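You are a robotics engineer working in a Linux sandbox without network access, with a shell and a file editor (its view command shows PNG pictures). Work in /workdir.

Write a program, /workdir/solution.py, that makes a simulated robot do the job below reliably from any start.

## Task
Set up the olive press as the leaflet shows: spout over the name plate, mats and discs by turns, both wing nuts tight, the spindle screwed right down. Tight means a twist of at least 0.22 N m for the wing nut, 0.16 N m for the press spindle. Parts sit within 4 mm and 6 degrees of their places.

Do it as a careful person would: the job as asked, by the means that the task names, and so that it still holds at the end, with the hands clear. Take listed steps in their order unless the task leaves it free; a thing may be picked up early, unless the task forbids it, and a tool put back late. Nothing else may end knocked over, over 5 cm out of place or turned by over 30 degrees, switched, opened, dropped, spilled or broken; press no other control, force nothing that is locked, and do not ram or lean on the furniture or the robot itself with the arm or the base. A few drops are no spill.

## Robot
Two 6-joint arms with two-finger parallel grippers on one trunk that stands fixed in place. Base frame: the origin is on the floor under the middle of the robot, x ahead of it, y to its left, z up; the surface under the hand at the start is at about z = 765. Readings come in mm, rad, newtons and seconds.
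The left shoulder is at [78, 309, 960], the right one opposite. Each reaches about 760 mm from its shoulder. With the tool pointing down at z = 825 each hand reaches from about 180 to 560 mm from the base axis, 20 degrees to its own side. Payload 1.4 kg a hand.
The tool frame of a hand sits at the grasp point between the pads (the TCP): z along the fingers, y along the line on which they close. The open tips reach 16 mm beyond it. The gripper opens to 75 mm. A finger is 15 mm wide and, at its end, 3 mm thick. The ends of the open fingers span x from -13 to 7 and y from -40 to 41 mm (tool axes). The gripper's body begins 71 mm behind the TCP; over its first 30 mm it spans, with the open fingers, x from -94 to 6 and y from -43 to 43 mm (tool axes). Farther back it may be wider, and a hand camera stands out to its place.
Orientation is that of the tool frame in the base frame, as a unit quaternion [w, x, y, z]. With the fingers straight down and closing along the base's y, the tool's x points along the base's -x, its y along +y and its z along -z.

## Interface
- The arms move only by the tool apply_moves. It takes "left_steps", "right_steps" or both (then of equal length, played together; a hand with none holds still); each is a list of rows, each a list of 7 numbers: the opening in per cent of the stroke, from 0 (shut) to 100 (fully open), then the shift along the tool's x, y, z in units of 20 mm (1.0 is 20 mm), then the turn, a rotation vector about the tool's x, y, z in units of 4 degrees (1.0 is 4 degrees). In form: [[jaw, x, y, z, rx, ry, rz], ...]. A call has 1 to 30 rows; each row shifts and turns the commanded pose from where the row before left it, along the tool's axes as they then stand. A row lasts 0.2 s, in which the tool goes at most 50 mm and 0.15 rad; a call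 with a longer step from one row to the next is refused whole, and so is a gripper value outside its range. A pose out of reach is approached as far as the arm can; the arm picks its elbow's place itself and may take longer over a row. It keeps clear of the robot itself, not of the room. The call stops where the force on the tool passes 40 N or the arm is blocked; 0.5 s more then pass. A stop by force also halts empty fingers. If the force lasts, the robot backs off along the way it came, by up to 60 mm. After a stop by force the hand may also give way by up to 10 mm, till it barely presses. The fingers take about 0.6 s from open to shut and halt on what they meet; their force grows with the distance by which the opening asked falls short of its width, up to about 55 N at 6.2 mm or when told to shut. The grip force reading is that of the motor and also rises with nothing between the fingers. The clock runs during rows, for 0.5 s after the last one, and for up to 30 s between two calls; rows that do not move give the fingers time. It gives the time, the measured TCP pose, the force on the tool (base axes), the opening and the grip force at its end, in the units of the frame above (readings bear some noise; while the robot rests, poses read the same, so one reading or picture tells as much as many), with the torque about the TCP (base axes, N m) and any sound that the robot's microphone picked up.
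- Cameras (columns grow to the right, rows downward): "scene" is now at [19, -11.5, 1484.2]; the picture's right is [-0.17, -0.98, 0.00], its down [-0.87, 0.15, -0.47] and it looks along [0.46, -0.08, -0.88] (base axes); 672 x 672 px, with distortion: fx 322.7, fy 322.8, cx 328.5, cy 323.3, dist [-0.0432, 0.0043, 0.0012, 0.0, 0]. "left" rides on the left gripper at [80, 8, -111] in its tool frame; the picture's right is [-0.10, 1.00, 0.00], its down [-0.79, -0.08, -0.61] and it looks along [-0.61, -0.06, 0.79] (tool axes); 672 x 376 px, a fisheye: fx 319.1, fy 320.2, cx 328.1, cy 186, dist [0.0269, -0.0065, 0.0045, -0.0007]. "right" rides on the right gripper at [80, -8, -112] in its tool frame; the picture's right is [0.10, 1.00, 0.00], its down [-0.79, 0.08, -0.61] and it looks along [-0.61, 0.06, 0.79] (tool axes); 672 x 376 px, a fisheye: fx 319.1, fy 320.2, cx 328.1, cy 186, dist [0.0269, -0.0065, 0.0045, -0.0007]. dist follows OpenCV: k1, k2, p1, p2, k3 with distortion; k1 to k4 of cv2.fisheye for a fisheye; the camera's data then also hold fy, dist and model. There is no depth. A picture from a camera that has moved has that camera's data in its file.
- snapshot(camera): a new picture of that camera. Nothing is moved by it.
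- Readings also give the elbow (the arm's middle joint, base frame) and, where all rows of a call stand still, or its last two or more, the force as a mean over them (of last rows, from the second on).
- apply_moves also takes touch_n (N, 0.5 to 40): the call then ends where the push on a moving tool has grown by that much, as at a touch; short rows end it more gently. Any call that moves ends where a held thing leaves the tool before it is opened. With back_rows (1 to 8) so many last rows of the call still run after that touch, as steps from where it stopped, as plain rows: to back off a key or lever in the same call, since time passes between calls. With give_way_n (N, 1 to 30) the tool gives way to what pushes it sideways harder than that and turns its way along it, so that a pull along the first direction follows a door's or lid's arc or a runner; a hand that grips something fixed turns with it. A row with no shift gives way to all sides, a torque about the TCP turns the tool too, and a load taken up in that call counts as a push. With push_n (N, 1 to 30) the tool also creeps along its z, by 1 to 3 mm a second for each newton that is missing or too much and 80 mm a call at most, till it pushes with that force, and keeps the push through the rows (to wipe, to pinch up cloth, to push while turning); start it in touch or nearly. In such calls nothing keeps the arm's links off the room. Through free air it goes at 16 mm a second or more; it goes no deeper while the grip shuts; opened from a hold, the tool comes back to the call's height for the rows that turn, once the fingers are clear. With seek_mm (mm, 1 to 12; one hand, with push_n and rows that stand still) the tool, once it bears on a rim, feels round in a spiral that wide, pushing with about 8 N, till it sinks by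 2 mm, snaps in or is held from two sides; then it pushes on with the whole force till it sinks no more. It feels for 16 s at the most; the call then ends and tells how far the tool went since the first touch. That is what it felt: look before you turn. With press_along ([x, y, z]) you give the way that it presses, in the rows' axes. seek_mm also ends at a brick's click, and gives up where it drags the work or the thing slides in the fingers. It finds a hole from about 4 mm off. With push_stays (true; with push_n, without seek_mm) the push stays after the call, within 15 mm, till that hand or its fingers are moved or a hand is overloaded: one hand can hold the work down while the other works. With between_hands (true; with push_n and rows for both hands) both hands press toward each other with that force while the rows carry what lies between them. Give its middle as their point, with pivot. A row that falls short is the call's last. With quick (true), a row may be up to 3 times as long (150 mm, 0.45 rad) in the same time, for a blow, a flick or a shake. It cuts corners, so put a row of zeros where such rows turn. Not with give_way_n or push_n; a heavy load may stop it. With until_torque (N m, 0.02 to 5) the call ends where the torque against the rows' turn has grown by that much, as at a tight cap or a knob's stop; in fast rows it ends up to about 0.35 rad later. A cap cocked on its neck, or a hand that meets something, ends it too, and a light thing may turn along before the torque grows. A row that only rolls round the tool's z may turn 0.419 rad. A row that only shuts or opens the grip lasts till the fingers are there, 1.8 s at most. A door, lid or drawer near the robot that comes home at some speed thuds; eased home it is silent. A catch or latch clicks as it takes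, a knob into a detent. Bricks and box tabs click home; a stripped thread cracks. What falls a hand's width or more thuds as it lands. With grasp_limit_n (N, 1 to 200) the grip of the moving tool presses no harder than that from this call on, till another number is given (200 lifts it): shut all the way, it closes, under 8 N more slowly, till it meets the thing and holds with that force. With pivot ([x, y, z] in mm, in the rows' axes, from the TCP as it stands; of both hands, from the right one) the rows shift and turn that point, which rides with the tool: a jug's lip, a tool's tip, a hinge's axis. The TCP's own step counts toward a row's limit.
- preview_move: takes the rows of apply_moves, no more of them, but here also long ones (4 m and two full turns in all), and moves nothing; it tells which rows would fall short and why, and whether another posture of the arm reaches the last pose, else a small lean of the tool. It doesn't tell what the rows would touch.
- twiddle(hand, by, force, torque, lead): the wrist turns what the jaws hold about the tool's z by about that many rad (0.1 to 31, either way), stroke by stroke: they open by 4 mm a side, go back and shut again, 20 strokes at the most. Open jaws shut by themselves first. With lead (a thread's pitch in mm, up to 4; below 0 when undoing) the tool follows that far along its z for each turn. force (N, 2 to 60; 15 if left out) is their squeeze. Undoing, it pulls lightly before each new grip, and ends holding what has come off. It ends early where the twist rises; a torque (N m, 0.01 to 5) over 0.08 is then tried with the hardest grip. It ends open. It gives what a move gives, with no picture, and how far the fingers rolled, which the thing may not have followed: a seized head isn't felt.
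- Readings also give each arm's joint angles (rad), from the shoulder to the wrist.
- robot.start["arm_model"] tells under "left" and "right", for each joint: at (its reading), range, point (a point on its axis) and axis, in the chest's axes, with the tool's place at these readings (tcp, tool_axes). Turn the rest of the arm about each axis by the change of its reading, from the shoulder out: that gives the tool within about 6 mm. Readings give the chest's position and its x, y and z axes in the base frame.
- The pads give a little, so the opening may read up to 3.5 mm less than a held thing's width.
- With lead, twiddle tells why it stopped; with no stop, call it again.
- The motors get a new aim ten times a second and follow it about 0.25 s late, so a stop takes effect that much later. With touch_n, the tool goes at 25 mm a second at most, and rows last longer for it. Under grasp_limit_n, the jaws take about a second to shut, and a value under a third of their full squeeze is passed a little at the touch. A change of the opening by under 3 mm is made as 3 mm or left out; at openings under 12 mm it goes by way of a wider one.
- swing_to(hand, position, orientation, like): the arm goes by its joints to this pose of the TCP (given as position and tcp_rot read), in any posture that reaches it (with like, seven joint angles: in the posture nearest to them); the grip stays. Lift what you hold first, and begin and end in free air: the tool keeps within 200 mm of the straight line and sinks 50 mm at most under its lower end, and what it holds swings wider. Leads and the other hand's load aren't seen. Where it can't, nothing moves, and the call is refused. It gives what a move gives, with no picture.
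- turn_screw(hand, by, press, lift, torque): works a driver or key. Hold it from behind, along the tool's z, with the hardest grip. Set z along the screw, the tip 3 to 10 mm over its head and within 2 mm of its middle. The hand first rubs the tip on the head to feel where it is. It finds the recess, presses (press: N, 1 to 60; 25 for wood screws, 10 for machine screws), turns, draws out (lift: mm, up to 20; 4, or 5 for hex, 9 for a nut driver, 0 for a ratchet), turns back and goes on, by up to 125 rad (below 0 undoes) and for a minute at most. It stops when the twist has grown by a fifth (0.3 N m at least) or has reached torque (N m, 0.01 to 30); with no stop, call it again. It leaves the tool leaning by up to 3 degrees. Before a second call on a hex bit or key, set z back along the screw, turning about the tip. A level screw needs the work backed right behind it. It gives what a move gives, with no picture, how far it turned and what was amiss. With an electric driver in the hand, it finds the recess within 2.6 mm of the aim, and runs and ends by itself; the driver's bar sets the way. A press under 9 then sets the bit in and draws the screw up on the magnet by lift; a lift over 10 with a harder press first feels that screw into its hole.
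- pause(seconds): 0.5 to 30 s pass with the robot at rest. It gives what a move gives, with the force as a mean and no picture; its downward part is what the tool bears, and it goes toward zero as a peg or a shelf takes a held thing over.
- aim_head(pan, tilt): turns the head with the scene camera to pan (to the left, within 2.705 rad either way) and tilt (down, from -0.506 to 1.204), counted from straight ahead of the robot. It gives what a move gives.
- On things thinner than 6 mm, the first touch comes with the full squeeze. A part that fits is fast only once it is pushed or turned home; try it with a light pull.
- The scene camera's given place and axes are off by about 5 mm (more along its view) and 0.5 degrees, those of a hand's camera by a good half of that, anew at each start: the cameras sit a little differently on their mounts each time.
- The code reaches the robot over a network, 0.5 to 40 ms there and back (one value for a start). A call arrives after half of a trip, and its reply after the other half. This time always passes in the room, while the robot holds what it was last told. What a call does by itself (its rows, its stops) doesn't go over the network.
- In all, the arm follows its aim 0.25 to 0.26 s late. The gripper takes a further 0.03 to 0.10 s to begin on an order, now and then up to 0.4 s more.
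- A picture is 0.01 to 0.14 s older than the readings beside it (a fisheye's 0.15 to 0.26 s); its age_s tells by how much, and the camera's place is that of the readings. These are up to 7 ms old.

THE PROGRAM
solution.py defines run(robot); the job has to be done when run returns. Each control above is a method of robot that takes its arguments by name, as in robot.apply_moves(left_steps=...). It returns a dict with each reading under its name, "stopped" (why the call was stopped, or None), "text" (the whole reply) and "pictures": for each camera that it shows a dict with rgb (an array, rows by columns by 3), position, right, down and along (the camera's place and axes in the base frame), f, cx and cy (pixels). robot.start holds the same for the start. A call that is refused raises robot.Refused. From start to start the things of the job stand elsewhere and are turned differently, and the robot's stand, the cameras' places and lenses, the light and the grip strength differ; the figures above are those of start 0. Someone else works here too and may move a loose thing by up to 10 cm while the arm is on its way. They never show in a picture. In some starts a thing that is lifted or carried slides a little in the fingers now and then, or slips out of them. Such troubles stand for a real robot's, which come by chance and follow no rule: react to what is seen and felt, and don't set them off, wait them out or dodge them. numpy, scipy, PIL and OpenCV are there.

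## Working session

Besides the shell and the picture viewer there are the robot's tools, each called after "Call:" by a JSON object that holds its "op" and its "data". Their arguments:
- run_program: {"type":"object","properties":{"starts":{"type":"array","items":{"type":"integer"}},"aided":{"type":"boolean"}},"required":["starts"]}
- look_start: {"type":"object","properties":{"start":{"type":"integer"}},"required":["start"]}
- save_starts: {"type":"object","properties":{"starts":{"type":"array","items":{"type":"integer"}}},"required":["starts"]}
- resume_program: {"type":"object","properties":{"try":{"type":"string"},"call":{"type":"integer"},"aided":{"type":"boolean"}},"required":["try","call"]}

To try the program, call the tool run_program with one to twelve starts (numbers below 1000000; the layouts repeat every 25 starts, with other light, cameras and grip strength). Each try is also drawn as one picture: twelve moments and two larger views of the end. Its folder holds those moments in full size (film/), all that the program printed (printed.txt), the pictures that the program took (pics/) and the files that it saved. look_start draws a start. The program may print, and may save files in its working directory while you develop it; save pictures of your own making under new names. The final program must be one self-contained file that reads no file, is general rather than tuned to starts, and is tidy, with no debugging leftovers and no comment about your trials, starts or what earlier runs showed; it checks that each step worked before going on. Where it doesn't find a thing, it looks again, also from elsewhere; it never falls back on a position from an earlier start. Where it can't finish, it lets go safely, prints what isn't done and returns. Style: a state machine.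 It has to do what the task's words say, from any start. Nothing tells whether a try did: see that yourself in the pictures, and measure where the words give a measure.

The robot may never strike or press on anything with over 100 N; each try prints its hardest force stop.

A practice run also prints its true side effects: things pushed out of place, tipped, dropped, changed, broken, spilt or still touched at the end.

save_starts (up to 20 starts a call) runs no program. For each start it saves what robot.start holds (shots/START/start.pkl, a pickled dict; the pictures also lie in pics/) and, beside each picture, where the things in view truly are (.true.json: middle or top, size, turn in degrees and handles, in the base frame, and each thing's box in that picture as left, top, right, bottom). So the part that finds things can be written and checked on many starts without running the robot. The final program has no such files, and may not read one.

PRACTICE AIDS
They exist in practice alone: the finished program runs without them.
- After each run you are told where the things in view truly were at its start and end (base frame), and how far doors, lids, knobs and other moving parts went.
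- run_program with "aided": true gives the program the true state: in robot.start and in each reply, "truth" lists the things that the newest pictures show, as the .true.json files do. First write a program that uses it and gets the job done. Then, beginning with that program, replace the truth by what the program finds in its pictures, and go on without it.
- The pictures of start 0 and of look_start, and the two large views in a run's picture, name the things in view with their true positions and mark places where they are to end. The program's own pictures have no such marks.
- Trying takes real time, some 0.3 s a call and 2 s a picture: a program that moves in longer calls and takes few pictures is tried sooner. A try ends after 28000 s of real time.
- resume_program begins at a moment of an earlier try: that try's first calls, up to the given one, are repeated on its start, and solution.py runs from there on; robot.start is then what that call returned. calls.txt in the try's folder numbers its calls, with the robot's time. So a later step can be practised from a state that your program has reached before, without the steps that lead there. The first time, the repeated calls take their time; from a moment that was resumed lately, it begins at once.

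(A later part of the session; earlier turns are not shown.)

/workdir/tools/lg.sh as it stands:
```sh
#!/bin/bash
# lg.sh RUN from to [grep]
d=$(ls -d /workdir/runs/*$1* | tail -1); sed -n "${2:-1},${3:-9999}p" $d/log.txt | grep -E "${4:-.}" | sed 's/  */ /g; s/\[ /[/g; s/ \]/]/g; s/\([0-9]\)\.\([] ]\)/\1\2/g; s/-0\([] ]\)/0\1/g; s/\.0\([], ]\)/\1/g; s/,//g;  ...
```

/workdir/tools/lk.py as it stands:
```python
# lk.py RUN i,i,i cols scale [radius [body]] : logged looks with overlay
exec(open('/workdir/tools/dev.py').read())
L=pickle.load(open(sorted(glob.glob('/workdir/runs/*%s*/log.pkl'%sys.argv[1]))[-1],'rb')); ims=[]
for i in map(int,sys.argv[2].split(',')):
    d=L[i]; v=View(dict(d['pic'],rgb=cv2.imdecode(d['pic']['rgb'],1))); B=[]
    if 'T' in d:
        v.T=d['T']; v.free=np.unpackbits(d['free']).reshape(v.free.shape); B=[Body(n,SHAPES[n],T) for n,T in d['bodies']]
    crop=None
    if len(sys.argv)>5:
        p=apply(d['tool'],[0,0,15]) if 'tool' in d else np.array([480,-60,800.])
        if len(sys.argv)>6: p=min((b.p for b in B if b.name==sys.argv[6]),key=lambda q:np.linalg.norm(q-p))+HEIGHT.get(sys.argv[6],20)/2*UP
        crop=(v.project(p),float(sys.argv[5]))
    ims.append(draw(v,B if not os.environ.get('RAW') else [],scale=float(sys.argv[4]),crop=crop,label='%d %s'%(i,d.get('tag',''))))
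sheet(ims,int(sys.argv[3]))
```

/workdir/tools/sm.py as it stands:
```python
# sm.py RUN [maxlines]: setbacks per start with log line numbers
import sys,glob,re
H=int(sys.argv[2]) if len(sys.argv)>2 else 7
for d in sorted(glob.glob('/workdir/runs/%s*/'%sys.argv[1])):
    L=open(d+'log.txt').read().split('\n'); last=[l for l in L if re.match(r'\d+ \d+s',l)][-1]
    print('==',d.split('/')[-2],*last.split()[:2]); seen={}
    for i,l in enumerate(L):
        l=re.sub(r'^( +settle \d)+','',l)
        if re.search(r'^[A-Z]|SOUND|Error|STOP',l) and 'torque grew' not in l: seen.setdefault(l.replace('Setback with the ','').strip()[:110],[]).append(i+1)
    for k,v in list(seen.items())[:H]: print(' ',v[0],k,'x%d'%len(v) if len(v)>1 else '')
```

Call:
{"op": "run_program", "data": {"starts": [100,103,104,105,106,111,113,116,117,120,121,124], "aided": true}}

```text
start 100: the program ran to its end; ended at 5348 s after 1575 calls; force stops 0; side effects: none; picture: runs/028_start100/film.png
truly, at the start (base frame, mm): olive press base middle [511.0, -60.0, 846.0], turned -90.0 degrees; oil pan middle [345.0, 235.0, 783.0], turned -18.0 degrees; centre pin middle [346.0, 129.0, 809.0], turned -88.0 degrees; steel disc middle [536.0, 140.0, 787.0], turned -88.0 degrees; filled olive mat middle [436.0, 136.0, 791.0], turned -88.0 degrees; steel disc middle [443.0, 237.0, 787.0], turned -88.0 degrees; filled olive mat middle [538.0, 240.0, 791.0], turned -88.0 degrees; filled olive mat middle [426.0, -238.0, 791.0], turned -91.0 degrees; cross beam middle [330.0, -306.0, 791.0], turned -91.0 degrees; pressing block middle [529.0, -357.0, 786.0], turned -91.0 degrees; wing nut middle [415.0, -316.0, 784.0], turned -21.0 degrees; wing nut middle [392.0, -364.0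, 784.0], turned 168.0 degrees; press spindle middle [571.0, -277.0, 786.0], turned -128.0 degrees; press part tray middle [430.0, -308.0, 780.0], turned -91.0 degrees; press part tray middle [439.0, 202.0, 778.0], turned -88.0 degrees; wire napkin holder middle [630.0, 545.0, 811.0], turned 166.0 degrees
truly, at the end (base frame, mm): olive press base middle [511.0, -60.0, 846.0], turned -90.0 degrees; oil pan middle [496.0, -60.0, 807.0], turned -90.0 degrees; steel disc middle [511.0, -59.0, 826.0], turned -128.0 degrees; filled olive mat middle [511.0, -59.0, 835.0], turned -170.0 degrees; steel disc middle [512.0, -59.0, 844.0], turned -163.0 degrees; filled olive mat middle [512.0, -59.0, 853.0], turned -169.0 degrees; filled olive mat middle [511.0, -60.0, 817.0], turned -52.0 degrees; cross beam middle [511.0, -60.0, 907.0], turned -91.0 degrees; pressing block middle [511.0, -59.0, 873.0], turned 29.0 degrees; wing nut middle [511.0, 15.0, 928.0], turned 27.0 degrees; wing nut middle [511.0, -135.0, 928.0], turned -169.0 degrees; press spindle middle [597.0, -59.0, 777.0], turned 47.0 degrees; press part tray middle [429.0, -308.0, 780.0], turned -91.0 degrees; press part tray middle [439.0, 202.0, 778.0], turned -88.0 degrees; wire napkin holder middle [630.0, 545.0, 811.0], turned 166.0 degrees; white napkin middle [630.0, 545.0, 778.0], its own corners [[723.0, 600.0, 777.0], [717.0, 602.0, 778.0], [718.0, 597.0, 779.0], [718.0, 595.0, 780.0]], 27% lying open

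start 103: the program ran to its end; ended at 3222 s after 1277 calls; force stops 0; side effects: none; picture: runs/028_start103/film.png
truly, at the start (base frame, mm): olive press base middle [511.0, -60.0, 846.0], turned -90.0 degrees; oil pan middle [349.0, 230.0, 783.0], turned -21.0 degrees; centre pin middle [345.0, 124.0, 809.0], turned -91.0 degrees; steel disc middle [535.0, 125.0, 787.0], turned -91.0 degrees; filled olive mat middle [435.0, 127.0, 791.0], turned -91.0 degrees; steel disc middle [447.0, 227.0, 787.0], turned -91.0 degrees; filled olive mat middle [542.0, 225.0, 791.0], turned -91.0 degrees; filled olive mat middle [426.0, -238.0, 791.0], turned -91.0 degrees; cross beam middle [251.0, -340.0, 781.0], turned -92.0 degrees; pressing block middle [529.0, -357.0, 786.0], turned -91.0 degrees; wing nut middle [392.0, -327.0, 784.0], turned 99.0 degrees; wing nut middle [406.0, -395.0, 784.0], turned -112.0 degrees; press spindle middle [531.0, -250.0, 803.0], turned -81.0 degrees; press part tray middle [430.0, -308.0, 780.0], turned -91.0 degrees; press part tray middle [441.0, 192.0, 778.0], turned -91.0 degrees; wire napkin holder middle [630.0, 545.0, 811.0], turned 166.0 degrees
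truly, at the end (base frame, mm): olive press base middle [511.0, -60.0, 846.0], turned -90.0 degrees; oil pan middle [497.0, -60.0, 807.0], turned -90.0 degrees; steel disc middle [511.0, -60.0, 844.0], turned -69.0 degrees; filled olive mat middle [511.0, -60.0, 835.0], turned -52.0 degrees; steel disc middle [511.0, -61.0, 826.0], turned -170.0 degrees; filled olive mat middle [510.0, -60.0, 853.0], turned -151.0 degrees; filled olive mat middle [511.0, -60.0, 817.0], turned -41.0 degrees; cross beam middle [511.0, -60.0, 907.0], turned 89.0 degrees; pressing block middle [511.0, -60.0, 873.0], turned -1.0 degrees; wing nut middle [511.0, -135.0, 928.0], turned 54.0 degrees; wing nut middle [511.0, 15.0, 928.0], turned 23.0 degrees; press spindle middle [511.0, -60.0, 918.0], turned -120.0 degrees; press part tray middle [430.0, -308.0, 780.0], turned -91.0 degrees; press part tray middle [441.0, 191.0, 778.0], turned -91.0 degrees; wire napkin holder middle [630.0, 545.0, 811.0], turned 166.0 degrees; white napkin middle [630.0, 545.0, 778.0], its own corners [[723.0, 600.0, 777.0], [717.0, 602.0, 778.0], [718.0, 597.0, 779.0], [718.0, 595.0, 780.0]], 27% lying open

start 104: the program ran to its end; ended at 634 s after 190 calls; force stops 0; side effects: none; picture: runs/028_start104/film.png
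truly, at the start (base frame, mm): olive press base middle [511.0, -60.0, 846.0], turned -90.0 degrees; oil pan middle [347.0, 224.0, 783.0], turned -20.0 degrees; centre pin middle [345.0, 118.0, 809.0], turned -90.0 degrees; steel disc middle [535.0, 124.0, 787.0], turned -90.0 degrees; filled olive mat middle [435.0, 124.0, 791.0], turned -90.0 degrees; steel disc middle [445.0, 224.0, 787.0], turned -90.0 degrees; filled olive mat middle [540.0, 224.0, 791.0], turned -90.0 degrees; filled olive mat middle [426.0, -238.0, 791.0], turned -91.0 degrees; cross beam middle [330.0, -306.0, 791.0], turned -91.0 degrees; pressing block middle [529.0, -357.0, 786.0], turned -91.0 degrees; wing nut middle [445.0, -375.0, 784.0], turned 144.0 degrees; wing nut middle [395.0, -408.0, 785.0], turned 77.0 degrees; press spindle middle [564.0, -261.0, 785.0], turned -5.0 degrees; press part tray middle [440.0, 189.0, 778.0], turned -90.0 degrees; press part tray middle [430.0, -308.0, 780.0], turned -91.0 degrees
truly, at the end (base frame, mm): olive press base middle [511.0, -60.0, 846.0], turned -90.0 degrees; oil pan middle [496.0, -61.0, 807.0], turned -89.0 degrees; steel disc middle [536.0, 124.0, 787.0], turned -90.0 degrees; filled olive mat middle [436.0, 124.0, 791.0], turned -90.0 degrees; steel disc middle [445.0, 224.0, 787.0], turned -90.0 degrees; filled olive mat middle [540.0, 224.0, 791.0], turned -90.0 degrees; filled olive mat middle [426.0, -238.0, 791.0], turned -91.0 degrees; cross beam middle [330.0, -306.0, 791.0], turned -91.0 degrees; pressing block middle [529.0, -357.0, 786.0], turned -91.0 degrees; wing nut middle [445.0, -375.0, 784.0], turned 144.0 degrees; wing nut middle [395.0, -408.0, 785.0], turned 77.0 degrees; press spindle middle [564.0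, -261.0, 785.0], turned -5.0 degrees; press part tray middle [430.0, -308.0, 780.0], turned -91.0 degrees

start 105: the program ran to its end; ended at 739 s after 314 calls; force stops 0; side effects: none; picture: runs/028_start105/film.png
truly, at the start (base frame, mm): olive press base middle [545.0, -6.0, 846.0], turned -90.0 degrees; oil pan middle [381.0, 277.0, 783.0], turned -20.0 degrees; centre pin middle [380.0, 171.0, 809.0], turned -90.0 degrees; steel disc middle [570.0, 176.0, 787.0], turned -90.0 degrees; filled olive mat middle [470.0, 176.0, 791.0], turned -90.0 degrees; steel disc middle [480.0, 276.0, 787.0], turned -90.0 degrees; filled olive mat middle [575.0, 276.0, 791.0], turned -90.0 degrees; filled olive mat middle [476.0, -188.0, 791.0], turned -91.0 degrees; cross beam middle [375.0, -367.0, 788.0], turned 92.0 degrees; pressing block middle [579.0, -307.0, 786.0], turned -91.0 degrees; wing nut middle [465.0, -266.0, 784.0], turned -21.0 degrees; wing nut middle [485.0, -343.0, 784.0], turned 92.0 degrees; press spindle middle [581.0, -200.0, 803.0], turned -81.0 degrees; press part tray middle [475.0, 241.0, 778.0], turned -90.0 degrees; press part tray middle [480.0, -258.0, 780.0], turned -91.0 degrees
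truly, at the end (base frame, mm): olive press base middle [545.0, -6.0, 846.0], turned -90.0 degrees; oil pan middle [530.0, -7.0, 807.0], turned -90.0 degrees; steel disc middle [545.0, -7.0, 844.0], turned -112.0 degrees; filled olive mat middle [544.0, -7.0, 817.0], turned -129.0 degrees; steel disc middle [544.0, -8.0, 826.0], turned -139.0 degrees; filled olive mat middle [544.0, -8.0, 835.0], turned -168.0 degrees; filled olive mat middle [544.0, -6.0, 853.0], turned -61.0 degrees; cross beam middle [426.0, 10.0, 775.0], turned -93.0 degrees; pressing block middle [543.0, -6.0, 873.0], turned 29.0 degrees; wing nut middle [465.0, -266.0, 784.0], turned -21.0 degrees; wing nut middle [485.0, -343.0, 784.0], turned 92.0 degrees; press spindle middle [581.0, -200.0, 803.0], turned -81.0 degrees; press part tray middle [480.0, -258.0, 780.0], turned -91.0 degrees; press part tray middle [476.0, 240.0, 778.0], turned -89.0 degrees

start 106: the program ran to its end; ended at 2967 s after 1174 calls; force stops 0; side effects: none; picture: runs/028_start106/film.png
truly, at the start (base frame, mm): olive press base middle [511.0, -60.0, 846.0], turned -90.0 degrees; oil pan middle [332.0, 228.0, 783.0], turned -20.0 degrees; centre pin middle [330.0, 122.0, 809.0], turned -90.0 degrees; steel disc middle [520.0, 128.0, 787.0], turned -90.0 degrees; filled olive mat middle [420.0, 127.0, 791.0], turned -90.0 degrees; steel disc middle [430.0, 227.0, 787.0], turned -90.0 degrees; filled olive mat middle [525.0, 228.0, 791.0], turned -90.0 degrees; filled olive mat middle [426.0, -238.0, 791.0], turned -91.0 degrees; cross beam middle [330.0, -306.0, 791.0], turned -91.0 degrees; pressing block middle [632.0, -361.0, 778.0], turned -59.0 degrees; wing nut middle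 [443.0, -323.0, 784.0], turned 30.0 degrees; wing nut middle [422.0, -412.0, 784.0], turned 166.0 degrees; press spindle middle [577.0, -231.0, 786.0], turned -59.0 degrees; press part tray middle [430.0, -308.0, 780.0], turned -91.0 degrees; press part tray middle [425.0, 192.0, 778.0], turned -90.0 degrees; wire napkin holder middle [630.0, 545.0, 811.0], turned 166.0 degrees
truly, at the end (base frame, mm): olive press base middle [511.0, -60.0, 846.0], turned -90.0 degrees; oil pan middle [497.0, -60.0, 807.0], turned -91.0 degrees; steel disc middle [512.0, -60.0, 826.0], turned -111.0 degrees; filled olive mat middle [512.0, -60.0, 835.0], turned -101.0 degrees; steel disc middle [512.0, -61.0, 844.0], turned -20.0 degrees; filled olive mat middle [513.0, -61.0, 853.0], turned -179.0 degrees; filled olive mat middle [513.0, -60.0, 817.0], turned -21.0 degrees; cross beam middle [511.0, -60.0, 907.0], turned -90.0 degrees; pressing block middle [512.0, -61.0, 873.0], turned -29.0 degrees; wing nut middle [511.0, 15.0, 928.0], turned 20.0 degrees; wing nut middle [511.0, -135.0, 928.0], turned -165.0 degrees; press spindle middle [511.0, -60.0, 918.0], turned 121.0 degrees; press part tray middle [429.0, -309.0, 780.0], turned -91.0 degrees; press part tray middle [425.0, 192.0, 778.0], turned -90.0 degrees; wire napkin holder middle [630.0, 545.0, 811.0], turned 166.0 degrees; white napkin middle [630.0, 545.0, 778.0], its own corners [[723.0, 600.0, 777.0], [717.0, 602.0, 778.0], [718.0, 597.0, 779.0], [718.0, 595.0, 780.0]], 27% lying open

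start 111: the program ran to its end; ended at 363 s after 108 calls; force stops 0; side effects: none; picture: runs/028_start111/film.png
truly, at the start (base frame, mm): olive press base middle [511.0, -60.0, 846.0], turned -90.0 degrees; oil pan middle [329.0, 234.0, 783.0], turned -22.0 degrees; centre pin middle [323.0, 128.0, 809.0], turned -92.0 degrees; steel disc middle [513.0, 126.0, 787.0], turned -92.0 degrees; filled olive mat middle [413.0, 130.0, 791.0], turned -92.0 degrees; steel disc middle [427.0, 229.0, 787.0], turned -92.0 degrees; filled olive mat middle [522.0, 226.0, 791.0], turned -92.0 degrees; filled olive mat middle [426.0, -238.0, 791.0], turned -91.0 degrees; cross beam middle [291.0, -375.0, 788.0], turned 99.0 degrees; pressing block middle [636.0, -358.0, 778.0], turned -30.0 degrees; wing nut middle [392.0, -331.0, 784.0], turned 173.0 degrees; wing nut middle [381.0, -446.0, 776.0], turned -4.0 degrees; press spindle middle [531.0, -250.0, 803.0], turned -81.0 degrees; press part tray middle [430.0, -308.0, 780.0], turned -91.0 degrees; press part tray middle [421.0, 195.0, 778.0], turned -92.0 degrees; olive press leaflet middle [708.0, -84.0, 898.0], turned -93.0 degrees
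truly, at the end (base frame, mm): olive press base middle [511.0, -60.0, 846.0], turned -90.0 degrees; oil pan middle [496.0, -60.0, 807.0], turned -89.0 degrees; centre pin middle [323.0, 128.0, 809.0], turned -92.0 degrees; steel disc middle [513.0, 126.0, 787.0], turned -92.0 degrees; filled olive mat middle [413.0, 130.0, 791.0], turned -92.0 degrees; steel disc middle [427.0, 229.0, 787.0], turned -92.0 degrees; filled olive mat middle [522.0, 226.0, 791.0], turned -92.0 degrees; filled olive mat middle [426.0, -238.0, 791.0], turned -91.0 degrees; cross beam middle [291.0, -375.0, 788.0], turned 99.0 degrees; pressing block middle [636.0, -358.0, 778.0], turned -30.0 degrees; wing nut middle [392.0, -331.0, 784.0], turned 173.0 degrees; wing nut middle [381.0, -446.0, 776.0], turned -4.0 degrees; press spindle middle [531.0, -250.0, 803.0], turned -81.0 degrees; olive press leaflet middle [710.0, -83.0, 898.0], turned -93.0 degrees; press part tray middle [421.0, 195.0, 778.0], turned -92.0 degrees; press part tray middle [430.0, -308.0, 780.0], turned -91.0 degrees

start 113: the program ran to its end; ended at 3186 s after 1283 calls; force stops 0; side effects: none; picture: runs/028_start113/film.png
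truly, at the start (base frame, mm): olive press base middle [511.0, -60.0, 846.0], turned -90.0 degrees; oil pan middle [335.0, 239.0, 783.0], turned -19.0 degrees; centre pin middle [336.0, 133.0, 809.0], turned -89.0 degrees; steel disc middle [525.0, 142.0, 787.0], turned -89.0 degrees; filled olive mat middle [425.0, 140.0, 791.0], turned -89.0 degrees; steel disc middle [433.0, 240.0, 787.0], turned -89.0 degrees; filled olive mat middle [528.0, 242.0, 791.0], turned -89.0 degrees; filled olive mat middle [426.0, -238.0, 791.0], turned -91.0 degrees; cross beam middle [290.0, -352.0, 788.0], turned 93.0 degrees; pressing block middle [546.0, -322.0, 786.0], turned -163.0 degrees; wing nut middle [437.0, -316.0, 784.0], turned 144.0 degrees; wing nut middle [369.0, -331.0, 784.0], turned 143.0 degrees; press spindle middle [557.0, -225.0, 803.0], turned 25.0 degrees; press part tray middle [430.0, -308.0, 780.0], turned -91.0 degrees; press part tray middle [429.0, 205.0, 778.0], turned -89.0 degrees; wire napkin holder middle [630.0, 545.0, 811.0], turned 166.0 degrees
truly, at the end (base frame, mm): olive press base middle [511.0, -60.0, 846.0], turned -90.0 degrees; oil pan middle [496.0, -61.0, 807.0], turned -90.0 degrees; steel disc middle [511.0, -59.0, 844.0], turned -164.0 degrees; filled olive mat middle [511.0, -61.0, 835.0], turned -131.0 degrees; steel disc middle [511.0, -59.0, 826.0], turned -50.0 degrees; filled olive mat middle [510.0, -59.0, 853.0], turned -164.0 degrees; filled olive mat middle [511.0, -59.0, 817.0], turned -70.0 degrees; cross beam middle [511.0, -60.0, 907.0], turned -90.0 degrees; pressing block middle [511.0, -60.0, 873.0], turned -93.0 degrees; wing nut middle [511.0, 15.0, 928.0], turned -159.0 degrees; wing nut middle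 [511.0, -135.0, 928.0], turned -124.0 degrees; press spindle middle [511.0, -60.0, 918.0], turned 61.0 degrees; press part tray middle [430.0, -308.0, 780.0], turned -91.0 degrees; press part tray middle [429.0, 205.0, 778.0], turned -89.0 degrees; wire napkin holder middle [630.0, 545.0, 811.0], turned 166.0 degrees; white napkin middle [630.0, 545.0, 778.0], its own corners [[723.0, 600.0, 777.0], [717.0, 602.0, 778.0], [718.0, 597.0, 779.0], [718.0, 595.0, 780.0]], 27% lying open

start 116: the program ran to its end; ended at 3169 s after 1285 calls; force stops 0; side effects: none; picture: runs/028_start116/film.png
truly, at the start (base frame, mm): olive press base middle [552.0, -14.0, 846.0], turned -89.0 degrees; oil pan middle [358.0, 249.0, 784.0], turned -98.0 degrees; centre pin middle [378.0, 175.0, 809.0], turned -91.0 degrees; steel disc middle [569.0, 175.0, 787.0], turned -91.0 degrees; filled olive mat middle [469.0, 177.0, 791.0], turned -91.0 degrees; steel disc middle [481.0, 277.0, 787.0], turned -91.0 degrees; filled olive mat middle [576.0, 275.0, 791.0], turned -91.0 degrees; filled olive mat middle [476.0, -188.0, 791.0], turned -91.0 degrees; cross beam middle [340.0, -275.0, 789.0], turned 75.0 degrees; pressing block middle [579.0, -307.0, 786.0], turned -91.0 degrees; wing nut middle [492.0, -263.0, 784.0], turned 58.0 degrees; wing nut middle [478.0, -326.0, 784.0], turned 9.0 degrees; press spindle middle [581.0, -200.0, 803.0], turned -81.0 degrees; press part tray middle [475.0, 242.0, 778.0], turned -91.0 degrees; press part tray middle [480.0, -258.0, 780.0], turned -91.0 degrees
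truly, at the end (base frame, mm): olive press base middle [552.0, -14.0, 846.0], turned -89.0 degrees; oil pan middle [538.0, -14.0, 807.0], turned -90.0 degrees; steel disc middle [553.0, -14.0, 844.0], turned -119.0 degrees; filled olive mat middle [553.0, -13.0, 853.0], turned -142.0 degrees; steel disc middle [553.0, -14.0, 826.0], turned -161.0 degrees; filled olive mat middle [553.0, -15.0, 835.0], turned -150.0 degrees; filled olive mat middle [551.0, -15.0, 817.0], turned 179.0 degrees; cross beam middle [551.0, -15.0, 907.0], turned 91.0 degrees; pressing block middle [553.0, -13.0, 873.0], turned 30.0 degrees; wing nut middle [553.0, -89.0, 928.0], turned 83.0 degrees; wing nut middle [551.0, 61.0, 928.0], turned 26.0 degrees; press spindle middle [551.0, -15.0, 918.0], turned -119.0 degrees; press part tray middle [480.0, -258.0, 780.0], turned -91.0 degrees; press part tray middle [475.0, 243.0, 778.0], turned -91.0 degrees

start 117: the program ran to its end; ended at 2937 s after 1195 calls; force stops 0; side effects: none; picture: runs/028_start117/film.png
truly, at the start (base frame, mm): olive press base middle [511.0, -60.0, 846.0], turned -90.0 degrees; oil pan middle [338.0, 232.0, 783.0], turned -22.0 degrees; centre pin middle [333.0, 126.0, 809.0], turned -92.0 degrees; steel disc middle [523.0, 125.0, 787.0], turned -92.0 degrees; filled olive mat middle [423.0, 128.0, 791.0], turned -92.0 degrees; steel disc middle [436.0, 228.0, 787.0], turned -92.0 degrees; filled olive mat middle [531.0, 225.0, 791.0], turned -92.0 degrees; filled olive mat middle [426.0, -238.0, 791.0], turned -91.0 degrees; cross beam middle [330.0, -306.0, 791.0], turned -91.0 degrees; pressing block middle [626.0, -346.0, 778.0], turned 173.0 degrees; wing nut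 middle [399.0, -311.0, 784.0], turned 95.0 degrees; wing nut middle [450.0, -358.0, 784.0], turned 7.0 degrees; press spindle middle [556.0, -231.0, 785.0], turned -167.0 degrees; press part tray middle [430.0, -308.0, 780.0], turned -91.0 degrees; press part tray middle [430.0, 193.0, 778.0], turned -92.0 degrees; wire napkin holder middle [630.0, 545.0, 811.0], turned 166.0 degrees
truly, at the end (base frame, mm): olive press base middle [511.0, -60.0, 846.0], turned -90.0 degrees; oil pan middle [496.0, -60.0, 807.0], turned -90.0 degrees; steel disc middle [512.0, -60.0, 826.0], turned -132.0 degrees; filled olive mat middle [513.0, -60.0, 835.0], turned -84.0 degrees; steel disc middle [512.0, -61.0, 844.0], turned 146.0 degrees; filled olive mat middle [512.0, -61.0, 853.0], turned -37.0 degrees; filled olive mat middle [511.0, -59.0, 817.0], turned -40.0 degrees; cross beam middle [510.0, -61.0, 907.0], turned -90.0 degrees; pressing block middle [512.0, -60.0, 873.0], turned -97.0 degrees; wing nut middle [511.0, 15.0, 928.0], turned -157.0 degrees; wing nut middle [511.0, -135.0, 928.0], turned 54.0 degrees; press spindle middle [510.0, -61.0, 918.0], turned 139.0 degrees; press part tray middle [430.0, -308.0, 780.0], turned -91.0 degrees; press part tray middle [430.0, 193.0, 778.0], turned -92.0 degrees; wire napkin holder middle [630.0, 545.0, 811.0], turned 166.0 degrees; white napkin middle [630.0, 545.0, 778.0], its own corners [[723.0, 600.0, 777.0], [717.0, 602.0, 778.0], [718.0, 597.0, 779.0], [718.0, 595.0, 780.0]], 27% lying open

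start 120: the program ran to its end; ended at 2504 s after 1192 calls; force stops 1, the hardest at 40 N; side effects: none; picture: runs/028_start120/film.png
truly, at the start (base frame, mm): olive press base middle [511.0, -60.0, 846.0], turned -90.0 degrees; oil pan middle [344.0, 241.0, 783.0], turned -23.0 degrees; centre pin middle [336.0, 136.0, 809.0], turned -93.0 degrees; steel disc middle [526.0, 129.0, 787.0], turned -93.0 degrees; filled olive mat middle [426.0, 135.0, 791.0], turned -93.0 degrees; steel disc middle [442.0, 234.0, 787.0], turned -93.0 degrees; filled olive mat middle [537.0, 229.0, 791.0], turned -93.0 degrees; filled olive mat middle [426.0, -238.0, 791.0], turned -91.0 degrees; cross beam middle [293.0, -290.0, 787.0], turned -93.0 degrees; pressing block middle [529.0, -357.0, 786.0], turned -91.0 degrees; wing nut middle [494.0, -264.0, 784.0], turned -126.0 degrees; wing nut middle [466.0, -382.0, 784.0], turned -55.0 degrees; press spindle middle [567.0, -201.0, 786.0], turned -55.0 degrees; press part tray middle [430.0, -308.0, 780.0], turned -91.0 degrees; press part tray middle [435.0, 200.0, 778.0], turned -93.0 degrees; wire napkin holder middle [630.0, 545.0, 811.0], turned 166.0 degrees
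truly, at the end (base frame, mm): olive press base middle [503.0, -67.0, 846.0], turned -84.0 degrees; oil pan middle [489.0, -68.0, 807.0], turned -83.0 degrees; centre pin middle [504.0, -66.0, 837.0], turned -17.0 degrees; steel disc middle [351.0, -53.0, 767.0], turned -37.0 degrees; filled olive mat middle [457.0, 156.0, 779.0], turned -19.0 degrees; steel disc middle [432.0, 223.0, 787.0], turned -116.0 degrees; filled olive mat middle [526.0, 211.0, 791.0], turned -98.0 degrees; filled olive mat middle [505.0, -66.0, 817.0], turned -131.0 degrees; cross beam middle [290.0, -284.0, 787.0], turned -91.0 degrees; pressing block middle [527.0, -344.0, 786.0], turned -90.0 degrees; wing nut middle [490.0, -252.0, 784.0], turned -124.0 degrees; wing nut middle [465.0, -371.0, 784.0], turned -54.0 degrees; press spindle middle [562.0, -190.0, 786.0], turned -44.0 degrees; flower jug middle [751.0, 396.0, 866.0], turned 130.0 degrees; wire napkin holder middle [630.0, 545.0, 811.0], turned 166.0 degrees; white napkin middle [630.0, 545.0, 778.0], its own corners [[723.0, 600.0, 777.0], [717.0, 602.0, 778.0], [718.0, 597.0, 779.0], [718.0, 595.0, 780.0]], 27% lying open
truly, parts that move: giftbox right inner wall turns from 90 (shut) to 0 (open) degrees: 0 at the start, 0 to 0 on the way, 0 at the end

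start 121: the program ran to its end; ended at 3427 s after 1365 calls; force stops 0; side effects: none; picture: runs/028_start121/film.png
truly, at the start (base frame, mm): olive press base middle [511.0, -60.0, 846.0], turned -90.0 degrees; oil pan middle [326.0, 273.0, 783.0], turned -158.0 degrees; centre pin middle [331.0, 129.0, 809.0], turned -92.0 degrees; steel disc middle [521.0, 128.0, 787.0], turned -92.0 degrees; filled olive mat middle [421.0, 131.0, 791.0], turned -92.0 degrees; steel disc middle [434.0, 231.0, 787.0], turned -92.0 degrees; filled olive mat middle [529.0, 228.0, 791.0], turned -92.0 degrees; filled olive mat middle [426.0, -238.0, 791.0], turned -91.0 degrees; cross beam middle [297.0, -358.0, 790.0], turned 64.0 degrees; pressing block middle [535.0, -347.0, 786.0], turned 68.0 degrees; wing nut middle [413.0, -302.0, 784.0], turned 29.0 degrees; wing nut middle [446.0, -386.0, 784.0], turned 43.0 degrees; press spindle middle [570.0, -219.0, 786.0], turned -64.0 degrees; press part tray middle [430.0, -308.0, 780.0], turned -91.0 degrees; press part tray middle [428.0, 196.0, 778.0], turned -92.0 degrees; wire napkin holder middle [630.0, 545.0, 811.0], turned 166.0 degrees
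truly, at the end (base frame, mm): olive press base middle [511.0, -60.0, 846.0], turned -90.0 degrees; oil pan middle [497.0, -60.0, 807.0], turned -90.0 degrees; steel disc middle [512.0, -61.0, 844.0], turned -95.0 degrees; filled olive mat middle [512.0, -60.0, 853.0], turned -92.0 degrees; steel disc middle [512.0, -61.0, 826.0], turned -102.0 degrees; filled olive mat middle [512.0, -60.0, 835.0], turned -120.0 degrees; filled olive mat middle [512.0, -61.0, 817.0], turned -81.0 degrees; cross beam middle [511.0, -59.0, 907.0], turned 90.0 degrees; pressing block middle [512.0, -61.0, 873.0], turned 136.0 degrees; wing nut middle [511.0, 15.0, 928.0], turned 71.0 degrees; wing nut middle [511.0, -135.0, 928.0], turned 8.0 degrees; press spindle middle [511.0, -59.0, 918.0], turned 131.0 degrees; press part tray middle [430.0, -308.0, 780.0], turned -91.0 degrees; press part tray middle [428.0, 196.0, 778.0], turned -92.0 degrees; wire napkin holder middle [630.0, 545.0, 811.0], turned 166.0 degrees

start 124: the program ran to its end; ended at 3094 s after 1234 calls; force stops 0; side effects: none; picture: runs/028_start124/film.png
truly, at the start (base frame, mm): olive press base middle [511.0, -60.0, 846.0], turned -90.0 degrees; oil pan middle [333.0, 230.0, 783.0], turned -19.0 degrees; centre pin middle [333.0, 123.0, 809.0], turned -89.0 degrees; steel disc middle [523.0, 132.0, 787.0], turned -89.0 degrees; filled olive mat middle [423.0, 130.0, 791.0], turned -89.0 degrees; steel disc middle [431.0, 230.0, 787.0], turned -89.0 degrees; filled olive mat middle [526.0, 232.0, 791.0], turned -89.0 degrees; filled olive mat middle [426.0, -238.0, 791.0], turned -91.0 degrees; cross beam middle [299.0, -332.0, 790.0], turned -76.0 degrees; pressing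 block middle [529.0, -357.0, 786.0], turned -91.0 degrees; wing nut middle [419.0, -343.0, 784.0], turned -168.0 degrees; wing nut middle [440.0, -411.0, 784.0], turned -24.0 degrees; press spindle middle [532.0, -225.0, 803.0], turned -28.0 degrees; press part tray middle [430.0, -308.0, 780.0], turned -91.0 degrees; press part tray middle [427.0, 195.0, 778.0], turned -89.0 degrees; wire napkin holder middle [630.0, 545.0, 811.0], turned 166.0 degrees
truly, at the end (base frame, mm): olive press base middle [511.0, -60.0, 846.0], turned -90.0 degrees; oil pan middle [496.0, -60.0, 807.0], turned -90.0 degrees; steel disc middle [512.0, -61.0, 826.0], turned -127.0 degrees; filled olive mat middle [512.0, -60.0, 835.0], turned -172.0 degrees; steel disc middle [512.0, -60.0, 844.0], turned 150.0 degrees; filled olive mat middle [512.0, -59.0, 853.0], turned 150.0 degrees; filled olive mat middle [511.0, -60.0, 817.0], turned -12.0 degrees; cross beam middle [511.0, -60.0, 907.0], turned 90.0 degrees; pressing block middle [511.0, -59.0, 873.0], turned 39.0 degrees; wing nut middle [511.0, 15.0, 928.0], turned -153.0 degrees; wing nut middle [511.0, -135.0, 928.0], turned 59.0 degrees; press spindle middle [511.0, -60.0, 918.0], turned 60.0 degrees; press part tray middle [430.0, -308.0, 780.0], turned -91.0 degrees; press part tray middle [427.0, 195.0, 778.0], turned -89.0 degrees; wire napkin holder middle [630.0, 545.0, 811.0], turned 166.0 degrees; white napkin middle [630.0, 545.0, 778.0], its own corners [[723.0, 600.0, 777.0], [717.0, 602.0, 778.0], [718.0, 597.0, 779.0], [718.0, 595.0, 780.0]], 27% lying open
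```

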